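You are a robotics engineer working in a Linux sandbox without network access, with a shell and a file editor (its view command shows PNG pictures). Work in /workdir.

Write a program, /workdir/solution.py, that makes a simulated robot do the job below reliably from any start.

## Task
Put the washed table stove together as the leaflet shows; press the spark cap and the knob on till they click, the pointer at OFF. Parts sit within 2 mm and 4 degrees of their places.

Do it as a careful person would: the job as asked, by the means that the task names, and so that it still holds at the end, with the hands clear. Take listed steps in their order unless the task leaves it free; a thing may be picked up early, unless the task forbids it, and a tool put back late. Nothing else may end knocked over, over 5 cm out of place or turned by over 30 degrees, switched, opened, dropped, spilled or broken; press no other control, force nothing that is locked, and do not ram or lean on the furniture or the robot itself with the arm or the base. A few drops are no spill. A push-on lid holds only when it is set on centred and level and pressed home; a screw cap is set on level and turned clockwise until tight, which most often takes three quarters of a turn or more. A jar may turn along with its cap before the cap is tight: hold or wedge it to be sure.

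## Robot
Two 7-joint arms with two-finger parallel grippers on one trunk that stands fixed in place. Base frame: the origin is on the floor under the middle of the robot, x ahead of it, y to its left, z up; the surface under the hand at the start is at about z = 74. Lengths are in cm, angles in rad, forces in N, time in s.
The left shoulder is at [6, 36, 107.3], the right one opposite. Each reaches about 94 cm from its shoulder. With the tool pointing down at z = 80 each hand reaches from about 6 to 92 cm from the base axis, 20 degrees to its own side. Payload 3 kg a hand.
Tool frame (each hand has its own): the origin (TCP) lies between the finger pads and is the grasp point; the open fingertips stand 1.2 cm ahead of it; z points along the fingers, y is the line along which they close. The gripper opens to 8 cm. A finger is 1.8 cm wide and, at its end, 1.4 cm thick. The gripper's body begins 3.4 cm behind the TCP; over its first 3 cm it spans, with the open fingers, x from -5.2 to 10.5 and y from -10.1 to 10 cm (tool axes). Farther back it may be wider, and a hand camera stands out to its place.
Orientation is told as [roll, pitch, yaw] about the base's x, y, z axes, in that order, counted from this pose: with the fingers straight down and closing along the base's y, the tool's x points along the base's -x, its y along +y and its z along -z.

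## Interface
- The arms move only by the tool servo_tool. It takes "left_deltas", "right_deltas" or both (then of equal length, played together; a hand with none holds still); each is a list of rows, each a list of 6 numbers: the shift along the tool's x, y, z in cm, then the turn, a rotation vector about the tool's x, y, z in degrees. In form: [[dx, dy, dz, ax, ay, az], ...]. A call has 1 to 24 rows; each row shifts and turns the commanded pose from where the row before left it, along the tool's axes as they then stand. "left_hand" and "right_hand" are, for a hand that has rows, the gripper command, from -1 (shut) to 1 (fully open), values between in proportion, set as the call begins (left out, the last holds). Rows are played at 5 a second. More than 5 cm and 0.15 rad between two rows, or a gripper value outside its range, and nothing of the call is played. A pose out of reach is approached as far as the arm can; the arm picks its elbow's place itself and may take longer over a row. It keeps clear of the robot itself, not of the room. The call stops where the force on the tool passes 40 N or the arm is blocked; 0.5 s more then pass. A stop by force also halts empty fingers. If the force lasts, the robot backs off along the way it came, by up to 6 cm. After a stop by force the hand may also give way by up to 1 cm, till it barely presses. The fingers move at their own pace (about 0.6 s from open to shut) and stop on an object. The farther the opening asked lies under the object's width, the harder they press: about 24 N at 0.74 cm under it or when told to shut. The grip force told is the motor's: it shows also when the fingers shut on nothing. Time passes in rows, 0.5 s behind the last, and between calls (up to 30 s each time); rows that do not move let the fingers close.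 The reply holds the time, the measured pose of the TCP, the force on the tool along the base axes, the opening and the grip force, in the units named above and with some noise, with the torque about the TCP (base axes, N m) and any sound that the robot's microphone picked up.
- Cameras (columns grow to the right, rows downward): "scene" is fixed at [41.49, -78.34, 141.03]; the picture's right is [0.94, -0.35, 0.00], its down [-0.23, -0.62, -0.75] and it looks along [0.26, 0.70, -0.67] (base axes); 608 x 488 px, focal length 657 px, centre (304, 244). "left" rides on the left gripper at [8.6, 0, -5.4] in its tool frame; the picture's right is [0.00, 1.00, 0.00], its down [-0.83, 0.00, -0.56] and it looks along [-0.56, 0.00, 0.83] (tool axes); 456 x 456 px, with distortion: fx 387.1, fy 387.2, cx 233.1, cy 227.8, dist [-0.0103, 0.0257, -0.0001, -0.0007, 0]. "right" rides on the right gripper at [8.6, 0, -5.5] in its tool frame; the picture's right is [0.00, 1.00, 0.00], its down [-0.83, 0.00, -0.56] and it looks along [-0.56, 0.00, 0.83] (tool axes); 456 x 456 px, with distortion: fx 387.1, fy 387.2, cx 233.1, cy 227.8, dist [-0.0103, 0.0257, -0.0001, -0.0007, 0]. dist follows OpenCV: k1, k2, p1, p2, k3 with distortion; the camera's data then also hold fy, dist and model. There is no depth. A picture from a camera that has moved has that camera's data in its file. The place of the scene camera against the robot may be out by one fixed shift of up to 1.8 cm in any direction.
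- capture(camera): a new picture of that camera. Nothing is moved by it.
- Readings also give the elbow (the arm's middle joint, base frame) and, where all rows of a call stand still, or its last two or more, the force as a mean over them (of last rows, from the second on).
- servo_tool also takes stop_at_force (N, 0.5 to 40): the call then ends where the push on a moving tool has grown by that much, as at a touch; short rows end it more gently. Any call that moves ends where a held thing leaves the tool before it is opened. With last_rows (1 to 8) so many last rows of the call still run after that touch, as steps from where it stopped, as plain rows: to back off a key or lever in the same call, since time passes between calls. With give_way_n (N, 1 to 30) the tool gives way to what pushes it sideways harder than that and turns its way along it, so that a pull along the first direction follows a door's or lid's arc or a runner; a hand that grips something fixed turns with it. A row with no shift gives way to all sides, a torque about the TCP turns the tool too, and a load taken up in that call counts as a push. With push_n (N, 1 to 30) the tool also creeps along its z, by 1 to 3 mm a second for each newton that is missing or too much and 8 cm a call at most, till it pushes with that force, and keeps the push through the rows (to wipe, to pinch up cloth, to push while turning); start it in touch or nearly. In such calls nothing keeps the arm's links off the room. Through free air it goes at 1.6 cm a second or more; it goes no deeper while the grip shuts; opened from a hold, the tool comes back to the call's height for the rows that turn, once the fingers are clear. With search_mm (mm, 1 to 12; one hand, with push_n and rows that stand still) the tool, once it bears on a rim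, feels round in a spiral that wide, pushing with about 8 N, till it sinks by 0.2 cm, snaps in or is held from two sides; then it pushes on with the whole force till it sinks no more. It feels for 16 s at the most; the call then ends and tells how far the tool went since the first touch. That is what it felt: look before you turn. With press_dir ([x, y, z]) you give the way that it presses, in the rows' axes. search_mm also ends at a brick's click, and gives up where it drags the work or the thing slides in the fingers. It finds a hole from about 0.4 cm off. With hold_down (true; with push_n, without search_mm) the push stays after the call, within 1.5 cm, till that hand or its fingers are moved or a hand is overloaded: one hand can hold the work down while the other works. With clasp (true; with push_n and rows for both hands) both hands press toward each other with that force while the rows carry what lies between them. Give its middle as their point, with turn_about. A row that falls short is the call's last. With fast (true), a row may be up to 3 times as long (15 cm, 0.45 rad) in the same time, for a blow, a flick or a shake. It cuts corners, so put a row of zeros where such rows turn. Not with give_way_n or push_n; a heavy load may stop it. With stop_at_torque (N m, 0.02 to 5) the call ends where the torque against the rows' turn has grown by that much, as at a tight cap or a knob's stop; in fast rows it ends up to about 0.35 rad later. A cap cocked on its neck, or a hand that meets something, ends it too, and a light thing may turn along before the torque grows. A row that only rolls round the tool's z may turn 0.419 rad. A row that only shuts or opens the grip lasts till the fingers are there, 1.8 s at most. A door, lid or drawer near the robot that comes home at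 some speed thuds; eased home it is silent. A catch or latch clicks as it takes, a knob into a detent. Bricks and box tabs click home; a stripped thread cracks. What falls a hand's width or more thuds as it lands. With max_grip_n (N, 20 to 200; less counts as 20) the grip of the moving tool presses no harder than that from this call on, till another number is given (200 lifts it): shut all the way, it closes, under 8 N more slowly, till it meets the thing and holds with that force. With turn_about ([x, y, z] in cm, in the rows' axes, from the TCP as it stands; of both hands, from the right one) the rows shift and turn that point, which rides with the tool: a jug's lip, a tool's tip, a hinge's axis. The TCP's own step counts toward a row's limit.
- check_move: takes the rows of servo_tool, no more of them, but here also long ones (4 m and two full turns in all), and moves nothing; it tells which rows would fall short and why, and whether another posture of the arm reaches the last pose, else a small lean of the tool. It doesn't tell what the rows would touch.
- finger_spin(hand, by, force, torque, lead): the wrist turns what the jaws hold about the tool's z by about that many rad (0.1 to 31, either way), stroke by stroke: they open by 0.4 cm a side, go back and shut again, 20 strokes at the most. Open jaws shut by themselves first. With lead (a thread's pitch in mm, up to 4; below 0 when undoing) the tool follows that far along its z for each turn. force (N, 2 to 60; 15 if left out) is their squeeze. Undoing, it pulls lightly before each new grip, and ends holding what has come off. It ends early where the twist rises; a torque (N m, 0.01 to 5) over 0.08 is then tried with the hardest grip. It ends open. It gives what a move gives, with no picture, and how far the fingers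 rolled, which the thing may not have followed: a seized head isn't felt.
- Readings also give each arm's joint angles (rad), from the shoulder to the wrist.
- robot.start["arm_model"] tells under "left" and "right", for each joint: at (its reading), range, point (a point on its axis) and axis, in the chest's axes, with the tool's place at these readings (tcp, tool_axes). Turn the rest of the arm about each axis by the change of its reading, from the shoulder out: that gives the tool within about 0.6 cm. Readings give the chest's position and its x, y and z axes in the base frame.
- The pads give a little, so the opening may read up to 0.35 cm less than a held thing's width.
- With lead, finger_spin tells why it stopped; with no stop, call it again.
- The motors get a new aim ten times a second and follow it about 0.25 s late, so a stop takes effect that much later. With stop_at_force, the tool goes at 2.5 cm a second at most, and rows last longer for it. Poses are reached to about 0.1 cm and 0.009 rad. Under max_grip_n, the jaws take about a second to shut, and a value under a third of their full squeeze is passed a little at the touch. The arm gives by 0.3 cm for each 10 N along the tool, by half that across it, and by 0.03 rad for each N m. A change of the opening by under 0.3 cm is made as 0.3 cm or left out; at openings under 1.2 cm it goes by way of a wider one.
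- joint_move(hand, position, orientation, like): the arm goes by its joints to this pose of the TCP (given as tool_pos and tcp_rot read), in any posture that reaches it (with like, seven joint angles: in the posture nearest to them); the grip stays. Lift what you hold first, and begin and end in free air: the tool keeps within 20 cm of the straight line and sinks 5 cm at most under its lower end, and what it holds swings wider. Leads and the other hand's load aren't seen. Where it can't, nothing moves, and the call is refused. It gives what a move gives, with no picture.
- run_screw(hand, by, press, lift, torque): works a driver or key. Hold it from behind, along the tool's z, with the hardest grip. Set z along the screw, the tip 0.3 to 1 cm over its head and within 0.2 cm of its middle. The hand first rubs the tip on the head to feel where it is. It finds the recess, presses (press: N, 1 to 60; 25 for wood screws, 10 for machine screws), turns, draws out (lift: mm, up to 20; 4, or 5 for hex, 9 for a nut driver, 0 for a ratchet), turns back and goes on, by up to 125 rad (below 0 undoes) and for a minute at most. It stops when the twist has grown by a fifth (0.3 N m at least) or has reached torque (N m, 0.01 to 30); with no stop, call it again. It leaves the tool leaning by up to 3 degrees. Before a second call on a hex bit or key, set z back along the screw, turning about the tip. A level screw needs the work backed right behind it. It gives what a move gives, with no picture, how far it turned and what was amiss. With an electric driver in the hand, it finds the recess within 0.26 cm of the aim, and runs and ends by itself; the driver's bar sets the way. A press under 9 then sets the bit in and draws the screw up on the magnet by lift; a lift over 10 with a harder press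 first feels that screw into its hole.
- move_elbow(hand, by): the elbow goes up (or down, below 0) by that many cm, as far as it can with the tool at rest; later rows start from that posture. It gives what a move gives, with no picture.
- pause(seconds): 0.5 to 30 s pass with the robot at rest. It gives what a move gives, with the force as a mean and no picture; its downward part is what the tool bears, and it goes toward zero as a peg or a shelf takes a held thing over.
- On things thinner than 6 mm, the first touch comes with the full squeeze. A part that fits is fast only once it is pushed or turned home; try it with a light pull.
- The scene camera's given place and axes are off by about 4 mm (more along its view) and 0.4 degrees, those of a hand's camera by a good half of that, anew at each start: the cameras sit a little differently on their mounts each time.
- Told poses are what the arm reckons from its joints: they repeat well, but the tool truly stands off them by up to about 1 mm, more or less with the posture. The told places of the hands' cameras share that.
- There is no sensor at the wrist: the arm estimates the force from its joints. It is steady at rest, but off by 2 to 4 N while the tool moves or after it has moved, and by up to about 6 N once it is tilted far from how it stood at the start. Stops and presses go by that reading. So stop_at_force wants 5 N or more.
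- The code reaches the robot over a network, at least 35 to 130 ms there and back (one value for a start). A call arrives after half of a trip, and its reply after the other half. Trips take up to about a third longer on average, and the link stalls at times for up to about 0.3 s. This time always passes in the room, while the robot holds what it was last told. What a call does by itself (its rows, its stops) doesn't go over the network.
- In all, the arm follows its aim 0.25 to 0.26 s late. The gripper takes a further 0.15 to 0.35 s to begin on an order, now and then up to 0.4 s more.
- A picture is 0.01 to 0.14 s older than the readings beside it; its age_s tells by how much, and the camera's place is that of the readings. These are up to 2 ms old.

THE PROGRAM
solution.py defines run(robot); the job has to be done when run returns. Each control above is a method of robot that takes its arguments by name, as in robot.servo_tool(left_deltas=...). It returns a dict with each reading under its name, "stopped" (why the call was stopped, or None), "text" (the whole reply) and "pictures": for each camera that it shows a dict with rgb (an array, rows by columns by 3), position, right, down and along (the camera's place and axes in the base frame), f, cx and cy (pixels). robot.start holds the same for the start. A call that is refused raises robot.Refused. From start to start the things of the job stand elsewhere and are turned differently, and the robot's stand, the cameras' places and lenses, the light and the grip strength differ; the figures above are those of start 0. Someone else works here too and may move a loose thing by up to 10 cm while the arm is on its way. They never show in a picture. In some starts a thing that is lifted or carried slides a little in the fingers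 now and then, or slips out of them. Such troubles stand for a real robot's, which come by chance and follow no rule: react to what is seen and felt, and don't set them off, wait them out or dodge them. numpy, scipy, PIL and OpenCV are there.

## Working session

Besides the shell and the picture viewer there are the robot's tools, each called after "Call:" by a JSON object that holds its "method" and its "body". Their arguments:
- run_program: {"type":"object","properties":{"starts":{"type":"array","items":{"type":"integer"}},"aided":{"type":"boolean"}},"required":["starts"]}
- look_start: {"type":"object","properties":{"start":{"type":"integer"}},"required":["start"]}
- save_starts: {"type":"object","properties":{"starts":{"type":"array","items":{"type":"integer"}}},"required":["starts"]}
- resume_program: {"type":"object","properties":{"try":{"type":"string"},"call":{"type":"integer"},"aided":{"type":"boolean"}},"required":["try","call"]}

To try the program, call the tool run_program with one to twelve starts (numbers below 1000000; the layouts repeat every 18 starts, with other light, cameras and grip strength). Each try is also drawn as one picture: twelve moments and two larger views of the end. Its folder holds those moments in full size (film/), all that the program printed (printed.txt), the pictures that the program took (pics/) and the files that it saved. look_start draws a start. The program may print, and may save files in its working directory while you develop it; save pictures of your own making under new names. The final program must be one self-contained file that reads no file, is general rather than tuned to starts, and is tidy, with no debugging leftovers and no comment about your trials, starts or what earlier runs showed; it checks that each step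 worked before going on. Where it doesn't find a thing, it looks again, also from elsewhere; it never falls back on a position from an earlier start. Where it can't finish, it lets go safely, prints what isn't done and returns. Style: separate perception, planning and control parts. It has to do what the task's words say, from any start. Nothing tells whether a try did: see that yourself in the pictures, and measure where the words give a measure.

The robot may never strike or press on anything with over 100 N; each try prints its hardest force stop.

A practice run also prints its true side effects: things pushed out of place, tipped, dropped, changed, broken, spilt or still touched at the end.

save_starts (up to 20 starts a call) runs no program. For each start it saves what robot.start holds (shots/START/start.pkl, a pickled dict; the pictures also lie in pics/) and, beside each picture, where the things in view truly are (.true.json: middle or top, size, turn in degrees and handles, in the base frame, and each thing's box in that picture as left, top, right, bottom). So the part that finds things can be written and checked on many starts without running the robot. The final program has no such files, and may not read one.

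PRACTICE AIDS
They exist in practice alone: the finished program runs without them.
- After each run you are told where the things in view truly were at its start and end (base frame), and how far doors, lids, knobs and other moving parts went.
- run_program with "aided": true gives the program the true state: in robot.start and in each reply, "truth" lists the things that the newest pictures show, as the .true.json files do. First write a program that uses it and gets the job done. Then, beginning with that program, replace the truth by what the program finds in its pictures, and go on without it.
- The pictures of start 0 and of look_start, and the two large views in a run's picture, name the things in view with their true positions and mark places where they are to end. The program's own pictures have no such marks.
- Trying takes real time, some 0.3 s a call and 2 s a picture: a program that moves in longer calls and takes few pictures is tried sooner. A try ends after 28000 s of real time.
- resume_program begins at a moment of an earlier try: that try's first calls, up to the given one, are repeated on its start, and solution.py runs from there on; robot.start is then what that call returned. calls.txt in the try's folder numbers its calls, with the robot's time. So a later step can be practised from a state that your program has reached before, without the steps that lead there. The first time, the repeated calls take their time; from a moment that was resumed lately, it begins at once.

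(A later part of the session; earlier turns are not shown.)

```bash
cd /workdir && wc -l src/*.py && cat src/a_geometry.py src/b_things.py
```

```text
  202 src/a_geometry.py
  195 src/b_things.py
  552 src/c_perception.py
  317 src/d_planning.py
  641 src/e_control.py
 1907 total
"""Puts the table stove together with two arms, guided by the hand cameras.

The file has four parts: shapes, perception, planning and control.
Lengths are in cm. A pose is a 4 x 4 matrix; a part's origin is the middle of its foot.
"""
import copy
import itertools
from dataclasses import dataclass
from functools import cached_property, partial

import cv2
import numpy as np
from scipy.optimize import least_squares
from scipy.spatial.transform import Rotation

# ======================================================================================
# Shapes
# ======================================================================================

UP = np.array([0.0, 0.0, 1.0])
YAWS = np.arange(24) * np.pi / 12


def pose_of(position=(0, 0, 0), turn=(0, 0, 0)):
    """A pose from a position and a rotation vector or matrix."""
    pose = np.eye(4)
    turn = np.asarray(turn, float)
    pose[:3, :3] = turn if turn.ndim == 2 else cv2.Rodrigues(turn)[0]
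    pose[:3, 3] = position
    return pose


def spin(angle):
    return pose_of(turn=(0, 0, angle))


def shifted(pose, shift):
    moved = pose.copy()
    moved[:3, 3] += shift
    return moved


def raised(pose, height):
    return shifted(pose, (0, 0, height))


def nudged(pose, change):
    """The pose shifted and turned about its own origin, along its parent's axes."""
    return pose_of(pose[:3, 3] + change[:3], cv2.Rodrigues(change[3:6])[0] @ pose[:3, :3])


def inverse(pose):
    return pose_of(-pose[:3, 3] @ pose[:3, :3], pose[:3, :3].T)


def carry(pose, points):
    return np.asarray(points, float) @ pose[:3, :3].T + pose[:3, 3]


def turn_between(start, end):
    """The rotation vector, in the parent's axes, that turns one pose into the other."""
    return Rotation.from_matrix(end[:3, :3] @ start[:3, :3].T).as_rotvec()


def heading(pose):
    return np.arctan2(pose[1, 0], pose[0, 0])


def tilt_of(pose):
    return np.arccos(np.clip(pose[2, 2], -1, 1))


def is_tipped(pose):
    return tilt_of(pose) > 0.5


def is_near(pose, other, distance, angle):
    return np.linalg.norm((pose - other)[:3, 3]) < distance and np.linalg.norm(turn_between(pose, other)) < angle


def wrapped(angle, period=2 * np.pi):
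    return (angle + period / 2) % period - period / 2


def unit(vectors):
    return vectors / np.maximum(np.linalg.norm(vectors, axis=-1, keepdims=True), 1e-9)


def circle(radius, height, count):
    angles = np.arange(count) * 2 * np.pi / count
    return np.stack([radius * np.cos(angles), radius * np.sin(angles), np.full(count, height)], 1)


class Shape:
    """A rigid thing made of turned pieces and boxes, with the edges that pictures show of it."""

    def __init__(self):
        self.points, self.tangents = np.zeros((0, 3)), np.zeros((0, 3))
        self.bands = np.zeros((0, 6))  # axis x, y; then radius and height at either end
        self.columns = []
        self.boxes = []

    def _add(self, points, tangents):
        self.points = np.vstack([self.points, points])
        self.tangents = np.vstack([self.tangents, tangents])

    def turned(self, profile, edges, at=(0, 0)):
        """Adds a turned piece; edges lists the profile's corners that show as circles."""
        for index in edges:
            radius, height = profile[index]
            ring = circle(radius, height, int(24 + 12 * radius))
            self._add(ring + [*at, 0], np.cross(UP, ring) / radius)
        for low, high in zip(profile, profile[1:]):
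            self.bands = np.vstack([self.bands, [*at, *low, *high]])
            if high[1] - low[1] > 0.6 and abs(high[0] - low[0]) < 0.15:
                self.columns.append((*at, *low, *high))
        return self

    def line(self, start, end, spacing=0.35):
        start, end = np.array(start, float), np.array(end, float)
        count = max(1, int(np.linalg.norm(end - start) / spacing))
        points = start + (np.arange(count)[:, None] + 0.5) / count * (end - start)
        self._add(points, np.tile(unit(end - start), (count, 1)))
        return self

    def box(self, low, high, frame=np.eye(4), edges=""):
        """Adds a box; edges names the axes along which its edges show."""
        low, high = np.minimum(low, high), np.maximum(low, high)
        self.boxes.append((inverse(frame), low, high))
        for axis in ("xyz".index(letter) for letter in edges):
            for corner in itertools.product(*zip(low, high)):
                if corner[axis] == low[axis]:
                    end = np.where(np.arange(3) == axis, high, corner)
                    self.line(carry(frame, corner), carry(frame, end))
        return self

    @cached_property
    def skin(self):
        """Points all over the shape's surface."""
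        spacing = 0.7

        def steps(start, end):
            return np.linspace(start, end, int(np.linalg.norm(end - start) / spacing) + 2)

        points = []
        for band in self.bands:
            for radius, height in steps(band[2:4], band[4:]):
                points.append(circle(radius, height, int(7 * radius / spacing) + 1) + [*band[:2], 0])
        for frame, low, high in self.boxes:
            grid = np.stack(np.meshgrid(*map(steps, low, high)), -1).reshape(-1, 3)
            points.append(carry(inverse(frame), grid[((grid == low) | (grid == high)).any(1)]))
        return np.vstack(points)

    def hides(self, points, eye):
        """Which of the points the shape hides from the eye, all in the shape's frame."""
        rays = unit(eye - points)
        hidden = np.zeros(len(points), bool)
        with np.errstate(divide="ignore", invalid="ignore"):
            if len(self.bands):
                hidden |= self._bands_hit(points, rays)
            for frame, low, high in self.boxes:
                start, way = carry(frame, points), rays @ frame[:3, :3].T
                first, second = (low - start) / way, (high - start) / way
                enter, leave = np.minimum(first, second).max(1), np.maximum(first, second).min(1)
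                hidden |= leave > np.maximum(enter, 0) + 0.03
        return hidden

    def _bands_hit(self, points, rays):
        ax, ay, r0, z0, r1, z1 = self.bands.T
        x, y, z = points[:, :1] - ax, points[:, 1:2] - ay, points[:, 2:]
        dx, dy, dz = rays[:, :1], rays[:, 1:2], rays[:, 2:]
        flat = z0 == z1
        t = (z0 - z) / dz
        radius = np.hypot(x + t * dx, y + t * dy)
        hit = flat & (t > 0.03) & ((radius - r0) * (radius - r1) < 0)
        slope = (r1 - r0) / np.where(flat, 1, z1 - z0)
        here, growth = r0 + slope * (z - z0), slope * dz
        a, b = dx ** 2 + dy ** 2 - growth ** 2, x * dx + y * dy - here * growth
        root = np.sqrt(b ** 2 - a * (x ** 2 + y ** 2 - here ** 2))
        for t in ((-b - root) / a, (-b + root) / a):
            hit |= ~flat & (t > 0.03) & ((z + t * dz - z0) * (z + t * dz - z1) < 0)
        return hit.any(1)

    def outline(self, eye):
        """The edge points that the eye sees and their directions, in the shape's frame."""
        points, tangents = [self.points], [self.tangents]
        for x, y, r0, z0, r1, z1 in self.columns:
            towards = eye[:2] - (x, y)
            distance = np.linalg.norm(towards)
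            if distance < 1.5 * r0:
                continue
            count = int((z1 - z0) / 0.2)
            share = (np.arange(count)[:, None] + 0.5) / count
            for side in (-1, 1):
                angle = np.arctan2(towards[1], towards[0]) + side * np.arccos(r0 / distance)
                ends = np.array([[x + (r + 0.002) * np.cos(angle), y + (r + 0.002) * np.sin(angle), z]
                                 for r, z in ((r0, z0), (r1, z1))])
                points.append(ends[0] + share * (ends[1] - ends[0]))
                tangents.append(np.tile(unit(ends[1] - ends[0]), (count, 1)))
        points, tangents = np.vstack(points), np.vstack(tangents)
        seen = ~self.hides(points, eye)
        return points[seen], tangents[seen]


# The stove's frame lies on its plate under the burner, with x pointing away from the controls.
TABLE = 74.0
PLATE_HEIGHT = 5.0
PLATE = np.array([(-15.7, -10.4), (9.2, 10.4)])
WORKTOP = np.array([(-24, -44), (30, 44)])
SOCKETS = tuple(itertools.product((-5.5, 5.5), repeat=2))
SPINDLE = (-11.8, -5.2)
SPARK_STEM = (-12.0, 5.8)
OFF = np.pi


def stove_shape():
    shape = Shape().box((*PLATE[0], -PLATE_HEIGHT), (*PLATE[1], -0.02))
    for place in SOCKETS:
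        shape.turned([(0.9, 0), (0.9, 0.48), (0.7, 0.48), (0.55, 0.33), (0.55, 0)], [0, 1, 3, 4], place)
    shape.turned([(2.3, 0), (2.3, 1.04), (2.15, 1.2), (1.79, 1.2), (1.64, 1.04), (1.64, 0)], range(6))
    shape.turned([(0.8, 0), (0.8, 0.54), (0.64, 0.7), (0.28, 0.7), (0.28, 1.93), (0.2, 2.0), (0, 2.0)],
                 [0, 1, 2, 3, 5], SPINDLE)
    return shape.turned([(0.4, 0), (0.4, 1.1), (0.31, 1.2), (0, 1.2)], [0, 1, 2], SPARK_STEM)


def lies_in(area, place):
    return bool(np.all((area[0] < place[:2]) & (place[:2] < area[1])))


def support_shape():
    shape = Shape().turned([(7.39, 1.9), (8.18, 1.9), (8.18, 2.7), (7.39, 2.7), (7.39, 1.9)], range(4))
    for quarter in range(4):
        arm = spin(np.pi / 4 + quarter * np.pi / 2)
        shape.box((3.0, -0.3, 5.1), (8.2, 0.3, 6.08), arm, "xyz")
        shape.box((7.37, -0.31, 2.7), (8.2, 0.31, 5.1), arm, "z")
        shape.turned([(0.3, 0), (0.4, 0.1), (0.4, 1.9)], [], carry(arm, (7.78, 0, 0))[:2])
    return shape


def bare_knob_shape():
    return Shape().turned([(0, 1.2), (0.36, 1.2), (0.36, 0), (2.01, 0), (1.95, 1.94), (1.79, 2.15), (0, 2.15)], [2, 3, 5])


def knob_shape():
    """Its white pointer runs along x."""
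    shape = bare_knob_shape()
    for side in (-0.17, 0.17):
        shape.line((0.2, side, 2.18), (2.0, side, 2.18), 0.15).line((2.0, side, 0.52), (2.0, side, 2.18), 0.15)
    return shape.box((0.2, -0.17, 0.52), (2.0, 0.17, 2.18))


def leaflet_shape():
    """A card that leans back over its flat base; its frame lies under the middle of its front edge."""
    sheet = pose_of(turn=(0, 0.288, 0))
    shape = Shape().box((0, -21, 0), (12.9, 21, 0.2)).box((0.02, -21, 0), (0.22, 21, 30.6), sheet)
    for side in (-21, -20, -10, 0, 10, 20, 21):
        shape.line(*carry(sheet, [(0, side, 0.65), (0, side, 27.45)]), spacing=1.0)
    for height in (0.65, 10.1, 18.8, 27.45):
        shape.line(*carry(sheet, [(0, -20, height), (0, 20, height)]), spacing=1.0)
    return shape


STOVE = stove_shape()
BARE_KNOB = bare_knob_shape()
LEAFLET = leaflet_shape()
LEAFLET_DEPTH = 12.9
# In the leaflet's frame: a window sill stands out from the wall to the left of it.
SILL = Shape().box((8.2, 0, 21), (8.9, 65, 27)).box((8.9, 0, 21), (LEAFLET_DEPTH, 65, 21.5))
FAR_EDGE = Shape().line((0, -40, 0), (0, 40, 0), spacing=0.5)
WALL_GAP = 1.6  # between the worktop's far edge and the wall


@dataclass(frozen=True)
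class Grip:
    """How a part is taken. Parts wider than the jaws are held from inside, by spreading."""
    tip: float           # height of the fingertips over the part's foot
    ready: float         # the opening before it is taken
    width: float         # the opening that reads while it is held
    free: float          # the opening that lets it go
    offset: float = 0.0  # distance of the grasp from the part's axis, along the closing line
    leans: bool = True   # whether the part keeps its attitude in a leaning hand

    @property
    def inside(self):
        return self.ready < self.width

    @property
    def hold(self):
        return self.width + 1.6 if self.inside else 0.0

    def holds_at(self, opening):
        return abs(opening - self.width) < min(0.4, 0.6 * self.width)


@dataclass(frozen=True, eq=False)
class Part:
    name: str
    shape: Shape
    radius: float
    height: float
    colour: str
    face: tuple          # radius and height of a circle on its top face
    rims: tuple          # radii and heights of the circles by which it is found
    grip: Grip
    seat: tuple          # the place of its foot in the stove's frame
    entry: float         # how far over its seat it meets what takes it
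    fall: float = 0.0    # how far over its seat the fingers have to let it go
    period: float = 0.0  # the turn after which it looks the same; 0 if it is round
    clicks: bool = False
    tilts: tuple = ()    # the tilts at which it can come to lie after a fall

    @property
    def bare_shape(self):
        """Its shape without what shows how it is turned about its axis, if it is round otherwise."""
        return BARE_KNOB if self is KNOB else self.shape

    def middle(self, pose):
        return carry(pose, self.height / 2 * UP)

    def lowest(self, pose):
        """The height of its lowest point in that pose."""
        radii, heights = self.shape.bands[:, 2:].reshape(-1, 2).T
        return pose[2, 3] + (heights * pose[2, 2] - radii * np.sin(tilt_of(pose))).min()

    def lying(self, tilt):
        """Its pose when it lies at that tilt with its middle over the origin."""
        pose = pose_of(turn=(0, tilt, 0)) @ pose_of((0, 0, -self.height / 2))
        return raised(pose, -self.lowest(pose))

    @property
    def touch(self):
        """The radius and height at which fingertips can rest on it."""
        return self.face if self.radius > 2.5 and self is not BODY else (0.0, self.height)

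    @property
    def home(self):
        """Its pose in the stove's frame when it is fitted."""
        return pose_of(self.seat, (0, 0, OFF if self is KNOB else 0))


DISH = Part(
    "spill dish",
    Shape().turned([(2.38, 0), (6.58, 0), (6.58, 1.37), (6.28, 1.37), (6.28, 0.25), (2.38, 0.25), (2.38, 0)],
                   range(6)),
    6.6, 1.37, "blue", (4.3, 0.25), ((6.58, 1.37), (6.58, 0), (2.38, 0.25)),
    Grip(tip=0.6, ready=2.4, width=0.23, free=1.5, offset=6.43, leans=False), (0, 0, 0), 1.2)
BODY = Part(
    "burner body",
    Shape().turned([(1.56, 0), (1.56, 1.1), (4.18, 1.1), (4.18, 1.62), (2.69, 1.62), (2.69, 1.92), (2.54, 2.07),
                    (2.35, 2.07), (2.35, 1.62), (1.3, 1.62), (1.3, 2.92), (0.97, 2.92), (0.85, 2.8), (0.85, 0)],
                   range(2, 13)),
    4.2, 2.92, "grey", (3.4, 1.62), ((4.18, 1.62), (2.6, 2.0), (1.3, 2.92), (0.85, 2.85)),
    Grip(tip=2.2, ready=4.5, width=2.5, free=3.6), (0, 0, 0.1), 1.1)
SMALL_CROWN = Part(
    "small crown",
    Shape().turned([(0, 0), (0.65, 0), (0.77, 0.12), (0.77, 1.0), (1.65, 1.0), (1.65, 2.0), (0.98, 2.0), (0.87, 1.9),
                    (0.87, 1.3), (0, 1.3)], [1, 3, 4, 5, 6, 7, 8]),
    1.65, 2.0, "brass", (1.3, 2.0), ((1.65, 2.0), (1.65, 1.0), (0.9, 1.95)),
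    Grip(tip=0.85, ready=5.4, width=3.22, free=4.4), (0, 0, 2.0), 1.0, tilts=(np.pi / 4, np.pi / 2, np.pi))
DISC = Part(
    "flame disc",
    Shape().turned([(0, 0), (0.8, 0), (0.8, 0.62), (1.89, 0.62), (1.89, 1.12), (1.0, 1.19), (0, 1.22)], [1, 2, 3, 4]),
    1.9, 1.22, "black", (1.1, 1.2), ((1.89, 1.11), (1.89, 0.63)),
    Grip(tip=0.3, ready=5.8, width=3.69, free=4.9), (0, 0, 3.4), 0.6, tilts=(np.pi,))
LARGE_CROWN = Part(
    "large crown",
    Shape().turned([(2.78, 0), (4.18, 0), (4.18, 1.5), (2.88, 1.5), (2.78, 1.4), (2.78, 0)], range(5)),
    4.2, 1.5, "brass", (3.5, 1.5), ((4.18, 1.5), (4.18, 0), (2.82, 1.45)),
    Grip(tip=1.0, ready=1.3, width=2.85, free=1.9, leans=False), (0, 0, 1.7), 0.1, fall=2.05)
RING = Part(
    "flame ring",
    Shape().turned([(2.38, 0), (2.7, 0), (2.7, 0.62), (4.4, 0.62), (4.4, 0.97), (2.37, 1.12), (2.38, 0)], [0, 3, 4, 5]),
    4.4, 1.12, "black", (3.3, 1.1), ((4.4, 0.97), (4.4, 0.63), (2.38, 1.12)),
    Grip(tip=0.7, ready=0.7, width=1.9, free=0.9, leans=False), (0, 0, 2.58), 0.3, fall=1.45)
SUPPORT = Part(
    "pan support", support_shape(),
    8.2, 6.08, "black", (7.8, 2.7), ((7.39, 2.7), (8.18, 2.7), (8.18, 1.9), (7.39, 1.9)),
    Grip(tip=4.9, ready=2.0, width=3.5, free=2.2), (0, 0, 0), 0.5, period=np.pi / 2)
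BEZEL = Part(
    "bezel",
    Shape().turned([(0.88, 0), (2.62, 0), (2.6, 0.43), (2.4, 0.63), (0.88, 0.63), (0.88, 0)], range(5)),
    2.6, 0.63, "chrome", (1.6, 0.63), ((2.6, 0.43), (2.6, 0), (2.4, 0.63), (0.87, 0.63)),
    Grip(tip=0.14, ready=7.0, width=5.04, free=6.3), (*SPINDLE, 0), 0.7)
CAP = Part(
    "spark cap",
    Shape().turned([(0, 0.9), (0.48, 0.9), (0.48, 0), (1.1, 0), (1.1, 1.4), (0.9, 1.6), (0, 1.6)], range(2, 6)),
    1.1, 1.6, "red", (0.5, 1.6), ((1.1, 1.4), (1.1, 0)),
    Grip(tip=0.6, ready=4.4, width=2.11, free=3.4), (*SPARK_STEM, 0.3), 0.9, clicks=True,
    tilts=(np.pi / 2, np.pi))
KNOB = Part(
    "knob", knob_shape(),
    2.0, 2.15, "black", (1.2, 2.15), ((1.87, 2.05), (2.0, 0)),
    Grip(tip=0.7, ready=6.0, width=3.9, free=5.1), (*SPINDLE, 0.8), 1.2, period=2 * np.pi, clicks=True,
    tilts=(np.pi / 2, np.pi))

LEAFLET_ORDER = (DISH, BODY, SMALL_CROWN, DISC, LARGE_CROWN, RING, SUPPORT, BEZEL, CAP, KNOB)
RESTS_ON = {SMALL_CROWN: BODY, DISC: SMALL_CROWN, LARGE_CROWN: BODY, RING: LARGE_CROWN}
```

```bash
cd /workdir && sed -n 1,420p src/c_perception.py
```

```text
# ======================================================================================
# Perception
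# ======================================================================================

# How far a fit may stray from its first guess: three shifts, then three turns.
SLIDING = np.array([0.5, 0.5, 0, 0, 0, 0.1])
ROLLING = np.array([0.5, 0.5, 0, 0, 0, 0.3])
LOOSE = np.array([0.5, 0.5, 0.5, 0.1, 0.1, 0.1])
BORNE_OUT = 0.4
HUES = {"red": (1, -1, 0), "brass": (0.3, 0.7, -1), "black": (-1 / 3, -1 / 3, -1 / 3)}


def camera_pose(data):
    left, _, right = np.linalg.svd(np.array([data["right"], data["down"], data["along"]], float).T)
    return pose_of(data["position"], left @ right)


def sample(image, pixels):
    """The image's values at pixel positions of any array shape."""
    flat = np.asarray(pixels, np.float32).reshape(-1, 2)
    rows = np.vstack([flat, np.zeros((512 - len(flat) % 512, 2), np.float32)]).reshape(-1, 512, 2)
    values = cv2.remap(image, rows, None, cv2.INTER_LINEAR, borderMode=cv2.BORDER_CONSTANT)
    return values.reshape(-1, *image.shape[2:])[:len(flat)].reshape(*pixels.shape[:-1], *image.shape[2:])


def edge_field(tones, faint):
    """For each pixel, the doubled angle of the edge through it, as a vector no longer than 1."""
    gx, gy = (cv2.Scharr(tones, -1, *order, scale=1 / 16) for order in ((1, 0), (0, 1)))
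    xx, yy, xy = (gx * gx).sum(2), (gy * gy).sum(2), (gx * gy).sum(2)
    return np.dstack([xx - yy, 2 * xy]) / (xx + yy + faint ** 2)[..., None]


class Picture:
    """A hand camera's picture, with the pose of the hand that took it."""

    def __init__(self, data, tool, opening, mount_error):
        self.lens = np.array([[data["f"], 0, data["cx"]], [0, data.get("fy", data["f"]), data["cy"]]])
        self.distortion = data.get("dist", np.zeros(5))
        self.tool, self.told = tool, camera_pose(data)
        self.camera = self.told @ mount_error
        levels = data["rgb"].astype(np.float32) + 25
        self.tones, self.light = (cv2.GaussianBlur(image, (0, 0), 0.7) for image in (np.log(levels), levels ** 1.5))
        self.open_view = self._beside_fingers(opening)
        self.field = edge_field(self.tones, 0.08) * self.open_view[..., None]

    def _beside_fingers(self, opening):
        mask = np.zeros(self.tones.shape[:2], np.float32)
        mask[4:-4, 4:-4] = 1
        for side in (-1, 1):
            for levels in (((1.3, 0, 1.45), (-0.9, 0, 1.7)), ((-0.9, 0, 1.7), (-3.0, 0.8, 2.7))):
                corners = [(x, side * (opening / 2 + y), z) for z, *span in levels for y in span for x in (-1, 1)]
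                hull = cv2.convexHull(self.project(carry(self.tool, corners)).astype(np.int32))
                cv2.fillConvexPoly(mask, hull, 0)
        return cv2.erode(mask, np.ones((5, 5), np.uint8))

    def within(self, frame):
        """The same picture with its poses told in another frame."""
        view = copy.copy(self)
        view.camera, view.tool = inverse(frame) @ self.camera, inverse(frame) @ self.tool
        return view

    @property
    def eye(self):
        return self.camera[:3, 3]

    def project(self, points, camera=None):
        local = carry(inverse(self.camera if camera is None else camera), points)
        depth = np.maximum(local[..., 2], 1e-3)
        x, y = np.clip(local[..., 0] / depth, -3, 3), np.clip(local[..., 1] / depth, -3, 3)
        k1, k2, p1, p2, k3 = self.distortion
        r2 = x * x + y * y
        radial = 1 + r2 * (k1 + r2 * (k2 + r2 * k3))
        return np.stack([x * radial + 2 * p1 * x * y + p2 * (r2 + 2 * x * x),
                         y * radial + 2 * p2 * x * y + p1 * (r2 + 2 * y * y), np.ones_like(x)], -1) @ self.lens.T

    def normals(self, points, tangents):
        """Where edge points show, and the direction across the edge there."""
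        pixels = self.project(points)
        along = unit(self.project(points + 0.01 * tangents) - pixels)
        return pixels, along[..., ::-1] * (1, -1)

    def shows(self, points, others=()):
        """Which of the points are in view and hidden neither by the fingers nor by the others."""
        seen = sample(self.open_view, self.project(points)) > 0.99
        for shape, pose in others:
            if seen.any():
                seen[seen] = ~shape.hides(carry(inverse(pose), points[seen]), carry(inverse(pose), self.eye))
        return seen

    def outline(self, shape, pose, others=()):
        """The shape's edge points in view and their directions, in the shape's frame."""
        points, tangents = shape.outline(carry(inverse(pose), self.eye))
        seen = self.shows(carry(pose, points), others)
        return points[seen], tangents[seen]

    def nearest_edges(self, pixels, normals, reach):
        """For each pixel, how far along its normal an edge lies, and how clear that edge is."""
        steps = np.arange(-reach - 1, reach + 1.01, 0.5)
        along = normals[:, ::-1] * (1, -1)
        profile = sum(sample(self.light, (pixels + aside * along)[:, None] + steps[:, None] * normals[:, None])
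                      for aside in (-1, 0, 1))
        profile /= 1.5 * profile.mean(1, keepdims=True) + 1
        slope = np.linalg.norm(profile[:, 2:] - profile[:, :-2], axis=-1)
        before, middle, after, steps = slope[:, :-2], slope[:, 1:-1], slope[:, 2:], steps[2:-2]
        merit = (middle >= before) * (middle > after) * np.sqrt(middle) * np.exp(-1.4 * (steps / reach) ** 2)
        best = np.arange(len(pixels)), merit.argmax(1)
        bend = np.minimum(before[best] - 2 * middle[best] + after[best], -1e-6)
        offsets = steps[best[1]] + np.clip(0.25 * (before[best] - after[best]) / bend, -0.25, 0.25)
        return offsets, np.clip((middle[best] - 0.025) / 0.075, 0, 1) * (merit[best] > 0)


@dataclass
class Fit:
    pose: np.ndarray
    backing: float  # the share of the shape's edges in view that the pictures bear out
    count: int      # how many edge points were in view


def agreement(shape, poses, pictures, others=()):
    """How well the pictures' edges run along the shape's at each pose; the first decides what is in view."""
    poses, total, count = np.array(poses), np.zeros(len(poses)), 0
    for picture in pictures:
        points, tangents = picture.outline(shape, poses[0], others)
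        count += len(points)
        for first in range(0, len(poses) if len(points) else 0, 64):
            batch = poses[first:first + 64]
            turns = batch[:, :3, :3].transpose(0, 2, 1)
            pixels, normals = picture.normals(points @ turns + batch[:, None, :3, 3], tangents @ turns)
            field, nx, ny = sample(picture.field, pixels), normals[..., 0], normals[..., 1]
            total[first:first + 64] += (field[..., 0] * (nx * nx - ny * ny) + field[..., 1] * 2 * nx * ny).sum(1)
    return total / max(count, 1)


def edge_matches(shape, pose, pictures, others, reach):
    """Yields, picture by picture, edge points of the shape and the picture's edges nearest to them."""
    for picture in pictures:
        points, tangents = picture.outline(shape, pose, others)
        if len(points):
            pixels, normals = picture.normals(carry(pose, points), tangents @ pose[:3, :3].T)
            yield (picture, points, pixels, normals, *picture.nearest_edges(pixels, normals, reach))


def judge(shape, pose, pictures, others=()):
    votes = [np.zeros(0)]
    for picture, _, pixels, normals, offsets, clarity in edge_matches(shape, pose, pictures, others, 3):
        field = unit(sample(picture.field, pixels + offsets[:, None] * normals))
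        aligned = field[:, 0] * (normals[:, 0] ** 2 - normals[:, 1] ** 2) + field[:, 1] * 2 * normals.prod(1)
        votes.append(np.sqrt(clarity) * np.clip(2 * aligned - 0.8, 0, 1) / (1 + offsets ** 4))
    votes = np.concatenate(votes)
    return Fit(pose, votes.sum() / max(len(votes), 20), len(votes))


def fit(shape, guess, pictures, freedom, others=(), reaches=(4, 3, 2, 1.5), mount_freedom=np.zeros(6)):
    """Moves the shape onto the pictures' edges. With mount_freedom, the pictures' cameras move too."""
    spread = np.concatenate([freedom, mount_freedom])
    free, state = np.flatnonzero(spread), np.zeros(12)
    cameras = {picture: picture.camera for picture in pictures}

    def misses(trial):
        pose, mount = nudged(guess, trial[:6]), pose_of(trial[6:9], trial[9:])
        gaps = [((picture.project(carry(pose, points), cameras[picture] @ mount) - pixels) * normals).sum(1) - offsets
                for picture, points, pixels, normals, offsets, _ in matches]
        return np.concatenate(gaps)

    for reach in reaches:
        matches = list(edge_matches(shape, nudged(guess, state[:6]), pictures, others, reach))
        if not matches:
            break
        clarity = np.concatenate([match[-1] for match in matches])
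        for _ in range(2):
            gaps = misses(state)
            slopes = np.stack([(misses(state + 1e-5 * np.eye(12)[i]) - gaps) / 1e-5 for i in free], 1)
            weighted = slopes.T * clarity / (1 + (gaps / (0.3 * reach)) ** 2)
            stiffness = 1 / spread[free] ** 2
            state[free] -= np.linalg.solve(weighted @ slopes + np.diag(stiffness),
                                           weighted @ gaps + stiffness * state[free])
        for picture in pictures:
            picture.camera = cameras[picture] @ pose_of(state[6:9], state[9:])
    return judge(shape, nudged(guess, state[:6]), pictures, others)


def offsets_within(*spans):
    """A grid of pose changes, the null change first; each span is a half range and a step, or None."""
    axes = [np.arange(-span[0], span[0] + 1e-6, span[1]) if span else [0] for span in spans]
    return np.array([[0] * 6, *itertools.product(*axes, *[[0]] * (6 - len(spans)))], float)


def locate(shape, guess, pictures, changes, freedom, others=(), tries=3):
    """The best fit among those begun at the guess and at the most promising changes of it."""
    poses = [nudged(guess, change) for change in changes]
    scores, fits = agreement(shape, poses, pictures, others), []
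    best = 0
    for _ in range(min(tries, len(poses))):
        fits.append(fit(shape, poses[best], pictures, freedom, others))
        near = np.linalg.norm((changes - changes[best]) * (1, 1, 1, 5, 5, 5), axis=1) < 0.25
        scores[near] = -1
        best = scores.argmax()
    return max(fits, key=lambda found: found.backing)


def calibrate(pictures, guess):
    """The stove's fit and the error in the camera's told place on the hand, from several views."""
    spread = np.array([0.5, 0.5, 0.02, 0.001, 0.001, 0.03, 0.25, 0.25, 0.4, 0.005, 0.005, 0.004])
    marks = np.array([(*place, 0.5) for place in (*SOCKETS, SPINDLE, SPARK_STEM, (0, 0))])
    sightings = []
    for picture in pictures:
        changes = offsets_within((1.35, 0.135), (1.35, 0.135), (1.2, 0.3))
        seen = locate(STOVE, guess, [picture], changes, LOOSE * (1, 1, 1, 0.1, 0.1, 0.3), tries=4)
        shown = picture.shows(carry(seen.pose, marks))
        sightings.append((picture, marks[shown], picture.project(carry(seen.pose, marks[shown]))))

    def misses(state):
        pose, mount = nudged(guess, state[:6]), pose_of(state[6:9], state[9:])
        gaps = [picture.project(carry(pose, points), picture.camera @ mount) - pixels
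                for picture, points, pixels in sightings]
        return np.concatenate([np.concatenate(gaps).ravel(), state / spread])

    state = least_squares(misses, np.zeros(12), loss="soft_l1", x_scale=spread).x
    for picture in pictures:
        picture.camera = picture.camera @ pose_of(state[6:9], state[9:])
    found = fit(STOVE, nudged(guess, state[:6]), pictures, spread[:6], (), (3, 2, 1.5, 1.5), spread[6:])
    return found, inverse(pictures[0].told) @ pictures[0].camera


class Plan:
    """A picture seen from straight above, in which level circles are searched."""
    CELL = 0.125

    def __init__(self, picture, low, high):
        self.picture, self.low, self.fields = picture, np.asarray(low, float), {}
        axes = [np.arange(start, end, self.CELL) for start, end in zip(low, high)]
        self.grid = np.stack(np.meshgrid(*axes), -1)

    def circle_scores(self, radius, height):
        """For each cell, how well a circle about it at that height is borne out."""
        level = round(height * 4) / 4
        if level not in self.fields:
            pixels = self.picture.project(np.dstack([self.grid, np.full(self.grid.shape[:2], level)]))
            seen = cv2.erode(sample(self.picture.open_view, pixels), np.ones((3, 3), np.uint8))
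            self.fields[level] = edge_field(sample(self.picture.tones, pixels), 0.06) * seen[..., None]
        size = int(radius / self.CELL) + 3
        y, x = np.mgrid[-size:size + 1, -size:size + 1]
        ring = np.exp(-0.5 * ((np.hypot(x, y) - radius / self.CELL) / 0.8) ** 2)
        kernels = ring / ring.sum() * np.array([np.cos(2 * np.arctan2(y, x)), np.sin(2 * np.arctan2(y, x))])
        return sum(cv2.filter2D(self.fields[level][..., i], -1, kernels[i], borderType=cv2.BORDER_CONSTANT)
                   for i in range(2))

    def blob_scores(self, hue, radius, height):
        """For each cell, how much more of the hue lies within the radius than on most sides of it."""
        pixels = self.picture.project(np.dstack([self.grid, np.full(self.grid.shape[:2], height)]))
        seen, amount = sample(self.picture.open_view, pixels), sample(self.picture.tones @ np.float32(hue), pixels)
        amount, weight = (cv2.GaussianBlur(image, (0, 0), 0.45 * radius / self.CELL) for image in (amount * seen, seen))
        amount /= weight + 1e-3
        steps = np.round(circle(1.8 * radius / self.CELL, 0, 8)[:, :2]).astype(int)
        around = np.sort([np.roll(np.where(weight > 0.2, amount, np.inf), step, (0, 1)) for step in steps], axis=0)
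        return np.maximum(amount - around[4], 0) * seen

    def peaks(self, scores, count, least):
        """The places and scores of the highest local maxima."""
        rows, columns = np.nonzero((scores >= cv2.dilate(scores, np.ones((9, 9), np.uint8))) & (scores > least))
        order = np.argsort(-scores[rows, columns])[:count]
        return [(self.grid[rows[i], columns[i]], scores[rows[i], columns[i]]) for i in order]


def ground_in_view(picture, height, distance=62):
    """The corners of the level area that the picture shows from near enough."""
    across = np.linspace(-0.6, 0.6, 9)
    rays = unit(np.array([(u, v, 1) for u in across for v in across])) @ picture.camera[:3, :3].T
    lengths = np.minimum((picture.eye[2] - height) / np.maximum(-rays[:, 2], 1e-3), distance)
    ends = picture.eye[:2] + rays[:, :2] * lengths[:, None]
    return ends.min(0) - 1, ends.max(0) + 1


def find_stove(pictures, plate):
    """The stove, known by the square of its sockets; its controls face the robot."""
    guesses = []
    for picture in pictures:
        plan = Plan(picture, *ground_in_view(picture, plate))
        sockets = plan.circle_scores(0.9, plate + 0.25) + plan.circle_scores(0.55, plate + 0.25)
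        places = [place for place, _ in plan.peaks(sockets, 14, 0.5)]
        for first, second in itertools.permutations(places, 2):
            side = second - first
            if abs(np.linalg.norm(side) - 11) < 0.6:
                middle = (first + second + side[::-1] * (-1, 1)) / 2
                guesses.append(pose_of((*middle, plate), (0, 0, wrapped(np.arctan2(side[1], side[0]), np.pi / 2))))
    guesses.sort(key=lambda guess: -agreement(STOVE, [guess], pictures)[0])
    fits = [fit(STOVE, guess, [picture], SLIDING + (0, 0, 0.5, 0, 0, 0))
            for guess in guesses[:6] for picture in pictures]
    return max(fits, key=lambda found: found.backing * min(found.count, 250), default=None)


def find_leaflet(pictures, stove):
    """The leaflet, known by the lines between its panels; it stands behind the stove."""
    guess = stove @ pose_of((16, 0, -PLATE_HEIGHT))
    changes = offsets_within((7, 0.35), (21, 0.35))
    for _ in range(2):
        poses = [nudged(guess, change) for change in changes]
        guess = poses[agreement(LEAFLET, poses, pictures).argmax()]
        changes = offsets_within((0.9, 0.15), (0.6, 0.15), None, None, None, (0.09, 0.01))
    return judge(LEAFLET, guess, pictures)


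def find_far_edge(pictures, leaflet, others):
    """The x at which the worktop ends, or at least the one up to which the leaflet stands on it."""
    poses = [pose_of(leaflet[:3, 3] + (LEAFLET_DEPTH + x, 0, 0)) for x in np.arange(-0.5, 6, 0.1)]
    scores = agreement(FAR_EDGE, poses, pictures, others)
    note("edge", poses[scores.argmax()][0, 3], scores.max())
    return poses[scores.argmax() if scores.max() > 0.15 else 0][0, 3]


def colour_fits(part, pose, picture, others):
    """Whether the picture has the part's colour where the part would show, compared with what lies around it."""
    own, around = carry(pose, part.shape.skin), circle(part.radius + 1.2, 0, 32) + part.middle(pose)
    own, around = (sample(picture.tones, picture.project(points[picture.shows(points, [(part.shape, pose), *hiding])]))
                   for points, hiding in ((own, others), (around, ())))
    if min(len(own), len(around)) < 6:
        return False
    red, green, blue = own.T
    colour = ("brass" if np.median(green - blue) > 0.24 else
              "red" if np.median(red - green) > 0.24 else
              "blue" if np.median(blue - red) > 0.22 else "plain")
    if part.colour == "black":
        return colour in ("plain", "blue") and np.percentile(around, 75) - np.percentile(own, 35) > 0.42
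    return colour == part.colour or part.colour == "chrome" or (part.colour == "grey" and colour in ("plain", "blue"))


def pointer_of(pose, picture):
    """The knob's pose turned so that its x axis runs along the white pointer, and the pointer's contrast."""
    angles = np.radians(np.arange(0, 360, 0.5))
    spokes = np.stack([circle(radius, KNOB.height, len(angles)) for radius in np.linspace(0.8, 1.65, 8)])
    light = sample(picture.tones.mean(2), picture.project(carry(pose, spokes))).mean(0)
    stripe = light - np.maximum(np.roll(light, 40), np.roll(light, -40))
    peak = np.convolve(np.tile(stripe, 3), np.hanning(25), "same")[720:1440].argmax()
    near = (peak + np.arange(-30, 31)) % 720
    weights = np.maximum(light[near] - (light[peak] - 0.6 * max(stripe[peak], 0.01)), 0)
    angle = angles[peak] + np.radians(0.5) * (np.arange(-30, 31) @ weights) / weights.sum()
    return pose @ spin(angle), stripe[peak]


def part_freedom(part, freedom):
    return freedom * (1, 1, 1, 1, 1, part.period > 0)


def with_pointer(part, found, pictures, freedom, others):
    """The knob's fit made anew along its pointer; any other part's fit as it is."""
    if part is not KNOB or is_tipped(found.pose):
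        return found
    return fit(KNOB.shape, pointer_of(found.pose, pictures[0])[0], pictures, freedom, others, (3, 2, 1.5))


def turned_right(part, pose, picture, others):
    """The pan support's pose turned so that its arms lie as in the picture; any other part's as it is."""
    if part is not SUPPORT:
        return pose
    poses = [pose @ spin(angle) for angle in np.arange(0, part.period, 0.025)]
    return poses[agreement(part.shape, poses, [picture], others).argmax()]


def identify(part, place, picture, others):
    """The fit of the part standing about there, or None if the picture shows something else."""
    guess = turned_right(part, pose_of(place), picture, others)
    if not colour_fits(part, guess, picture, others):
        return None
    found = fit(part.shape, guess, [picture], part_freedom(part, SLIDING), others, (3, 2, 1.5))
    if part in (KNOB, DISC):
        as_knob = found if part is KNOB else fit(KNOB.shape, guess, [picture], SLIDING)
        if (pointer_of(as_knob.pose, picture)[1] > 0.25) != (part is KNOB):
            return None
    return with_pointer(part, found, [picture], SLIDING, others)


def overlap(part, pose, other, other_pose):
    return np.linalg.norm(pose[:2, 3] - other_pose[:2, 3]) < part.radius + other.radius - 1


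def find_parts(parts, pictures, floor, others, known):
    """The poses of those parts that stand on a level floor, clear of the known ones."""
    claims = []
    for picture in pictures:
        plan = Plan(picture, *ground_in_view(picture, floor))
        for part in parts:
            scores = np.mean([plan.circle_scores(radius, floor + height) for radius, height in part.rims], axis=0)
            for place, _ in plan.peaks(scores, 6, 0.17):
                rim = circle(part.radius, floor + part.height / 2, 24) + (*place, 0)
                found = picture.shows(rim, others).mean() > 0.6 and identify(part, (*place, floor), picture, others)
                if found and found.backing > BORNE_OUT:
                    claims.append((part, found))
    # The plainest shapes also match pieces of the others, so they choose last.
    claims.sort(key=lambda claim: (claim[0] is BEZEL, claim[0] is DISC, -claim[1].backing))
    poses = {}
    for part, found in claims:
        if part not in poses and not any(overlap(part, found.pose, *taken) for taken in {**known, **poses}.items()):
            poses[part] = found.pose
    return poses


def best_of(fits):
    return max(fits, key=lambda found: found.backing, default=None)


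def fit_near(part, guess, pictures, others, freedom, changes=np.zeros((1, 6))):
    """The part's best fit near the guess. Its colour and the knob's pointer count toward the backing."""
    if not is_tipped(guess):
        freedom = part_freedom(part, freedom)
    found = locate(part.bare_shape, guess, pictures, changes, freedom, others, 4)
    found = with_pointer(part, found, pictures, freedom, others)
    if not any(colour_fits(part, found.pose, picture, others) for picture in pictures):
        found.backing *= 0.6
    for picture in pictures:
        if part is KNOB and unit(picture.eye - part.middle(found.pose)) @ found.pose[:3, 2] > 0.35:
            found.backing += (0.12 if pointer_of(found.pose, picture)[1] > 0.25 else -0.2) / len(pictures)
    return found


def fit_askew(part, guess, pictures, others):
    """The part's fit however it leans and however far along the first camera's line of sight it lies."""
    ray = unit(pictures[0].eye - part.middle(guess))
    poses = [shifted(guess, length * ray) for length in (0, *np.arange(-0.9, 3.1, 0.15))]
```

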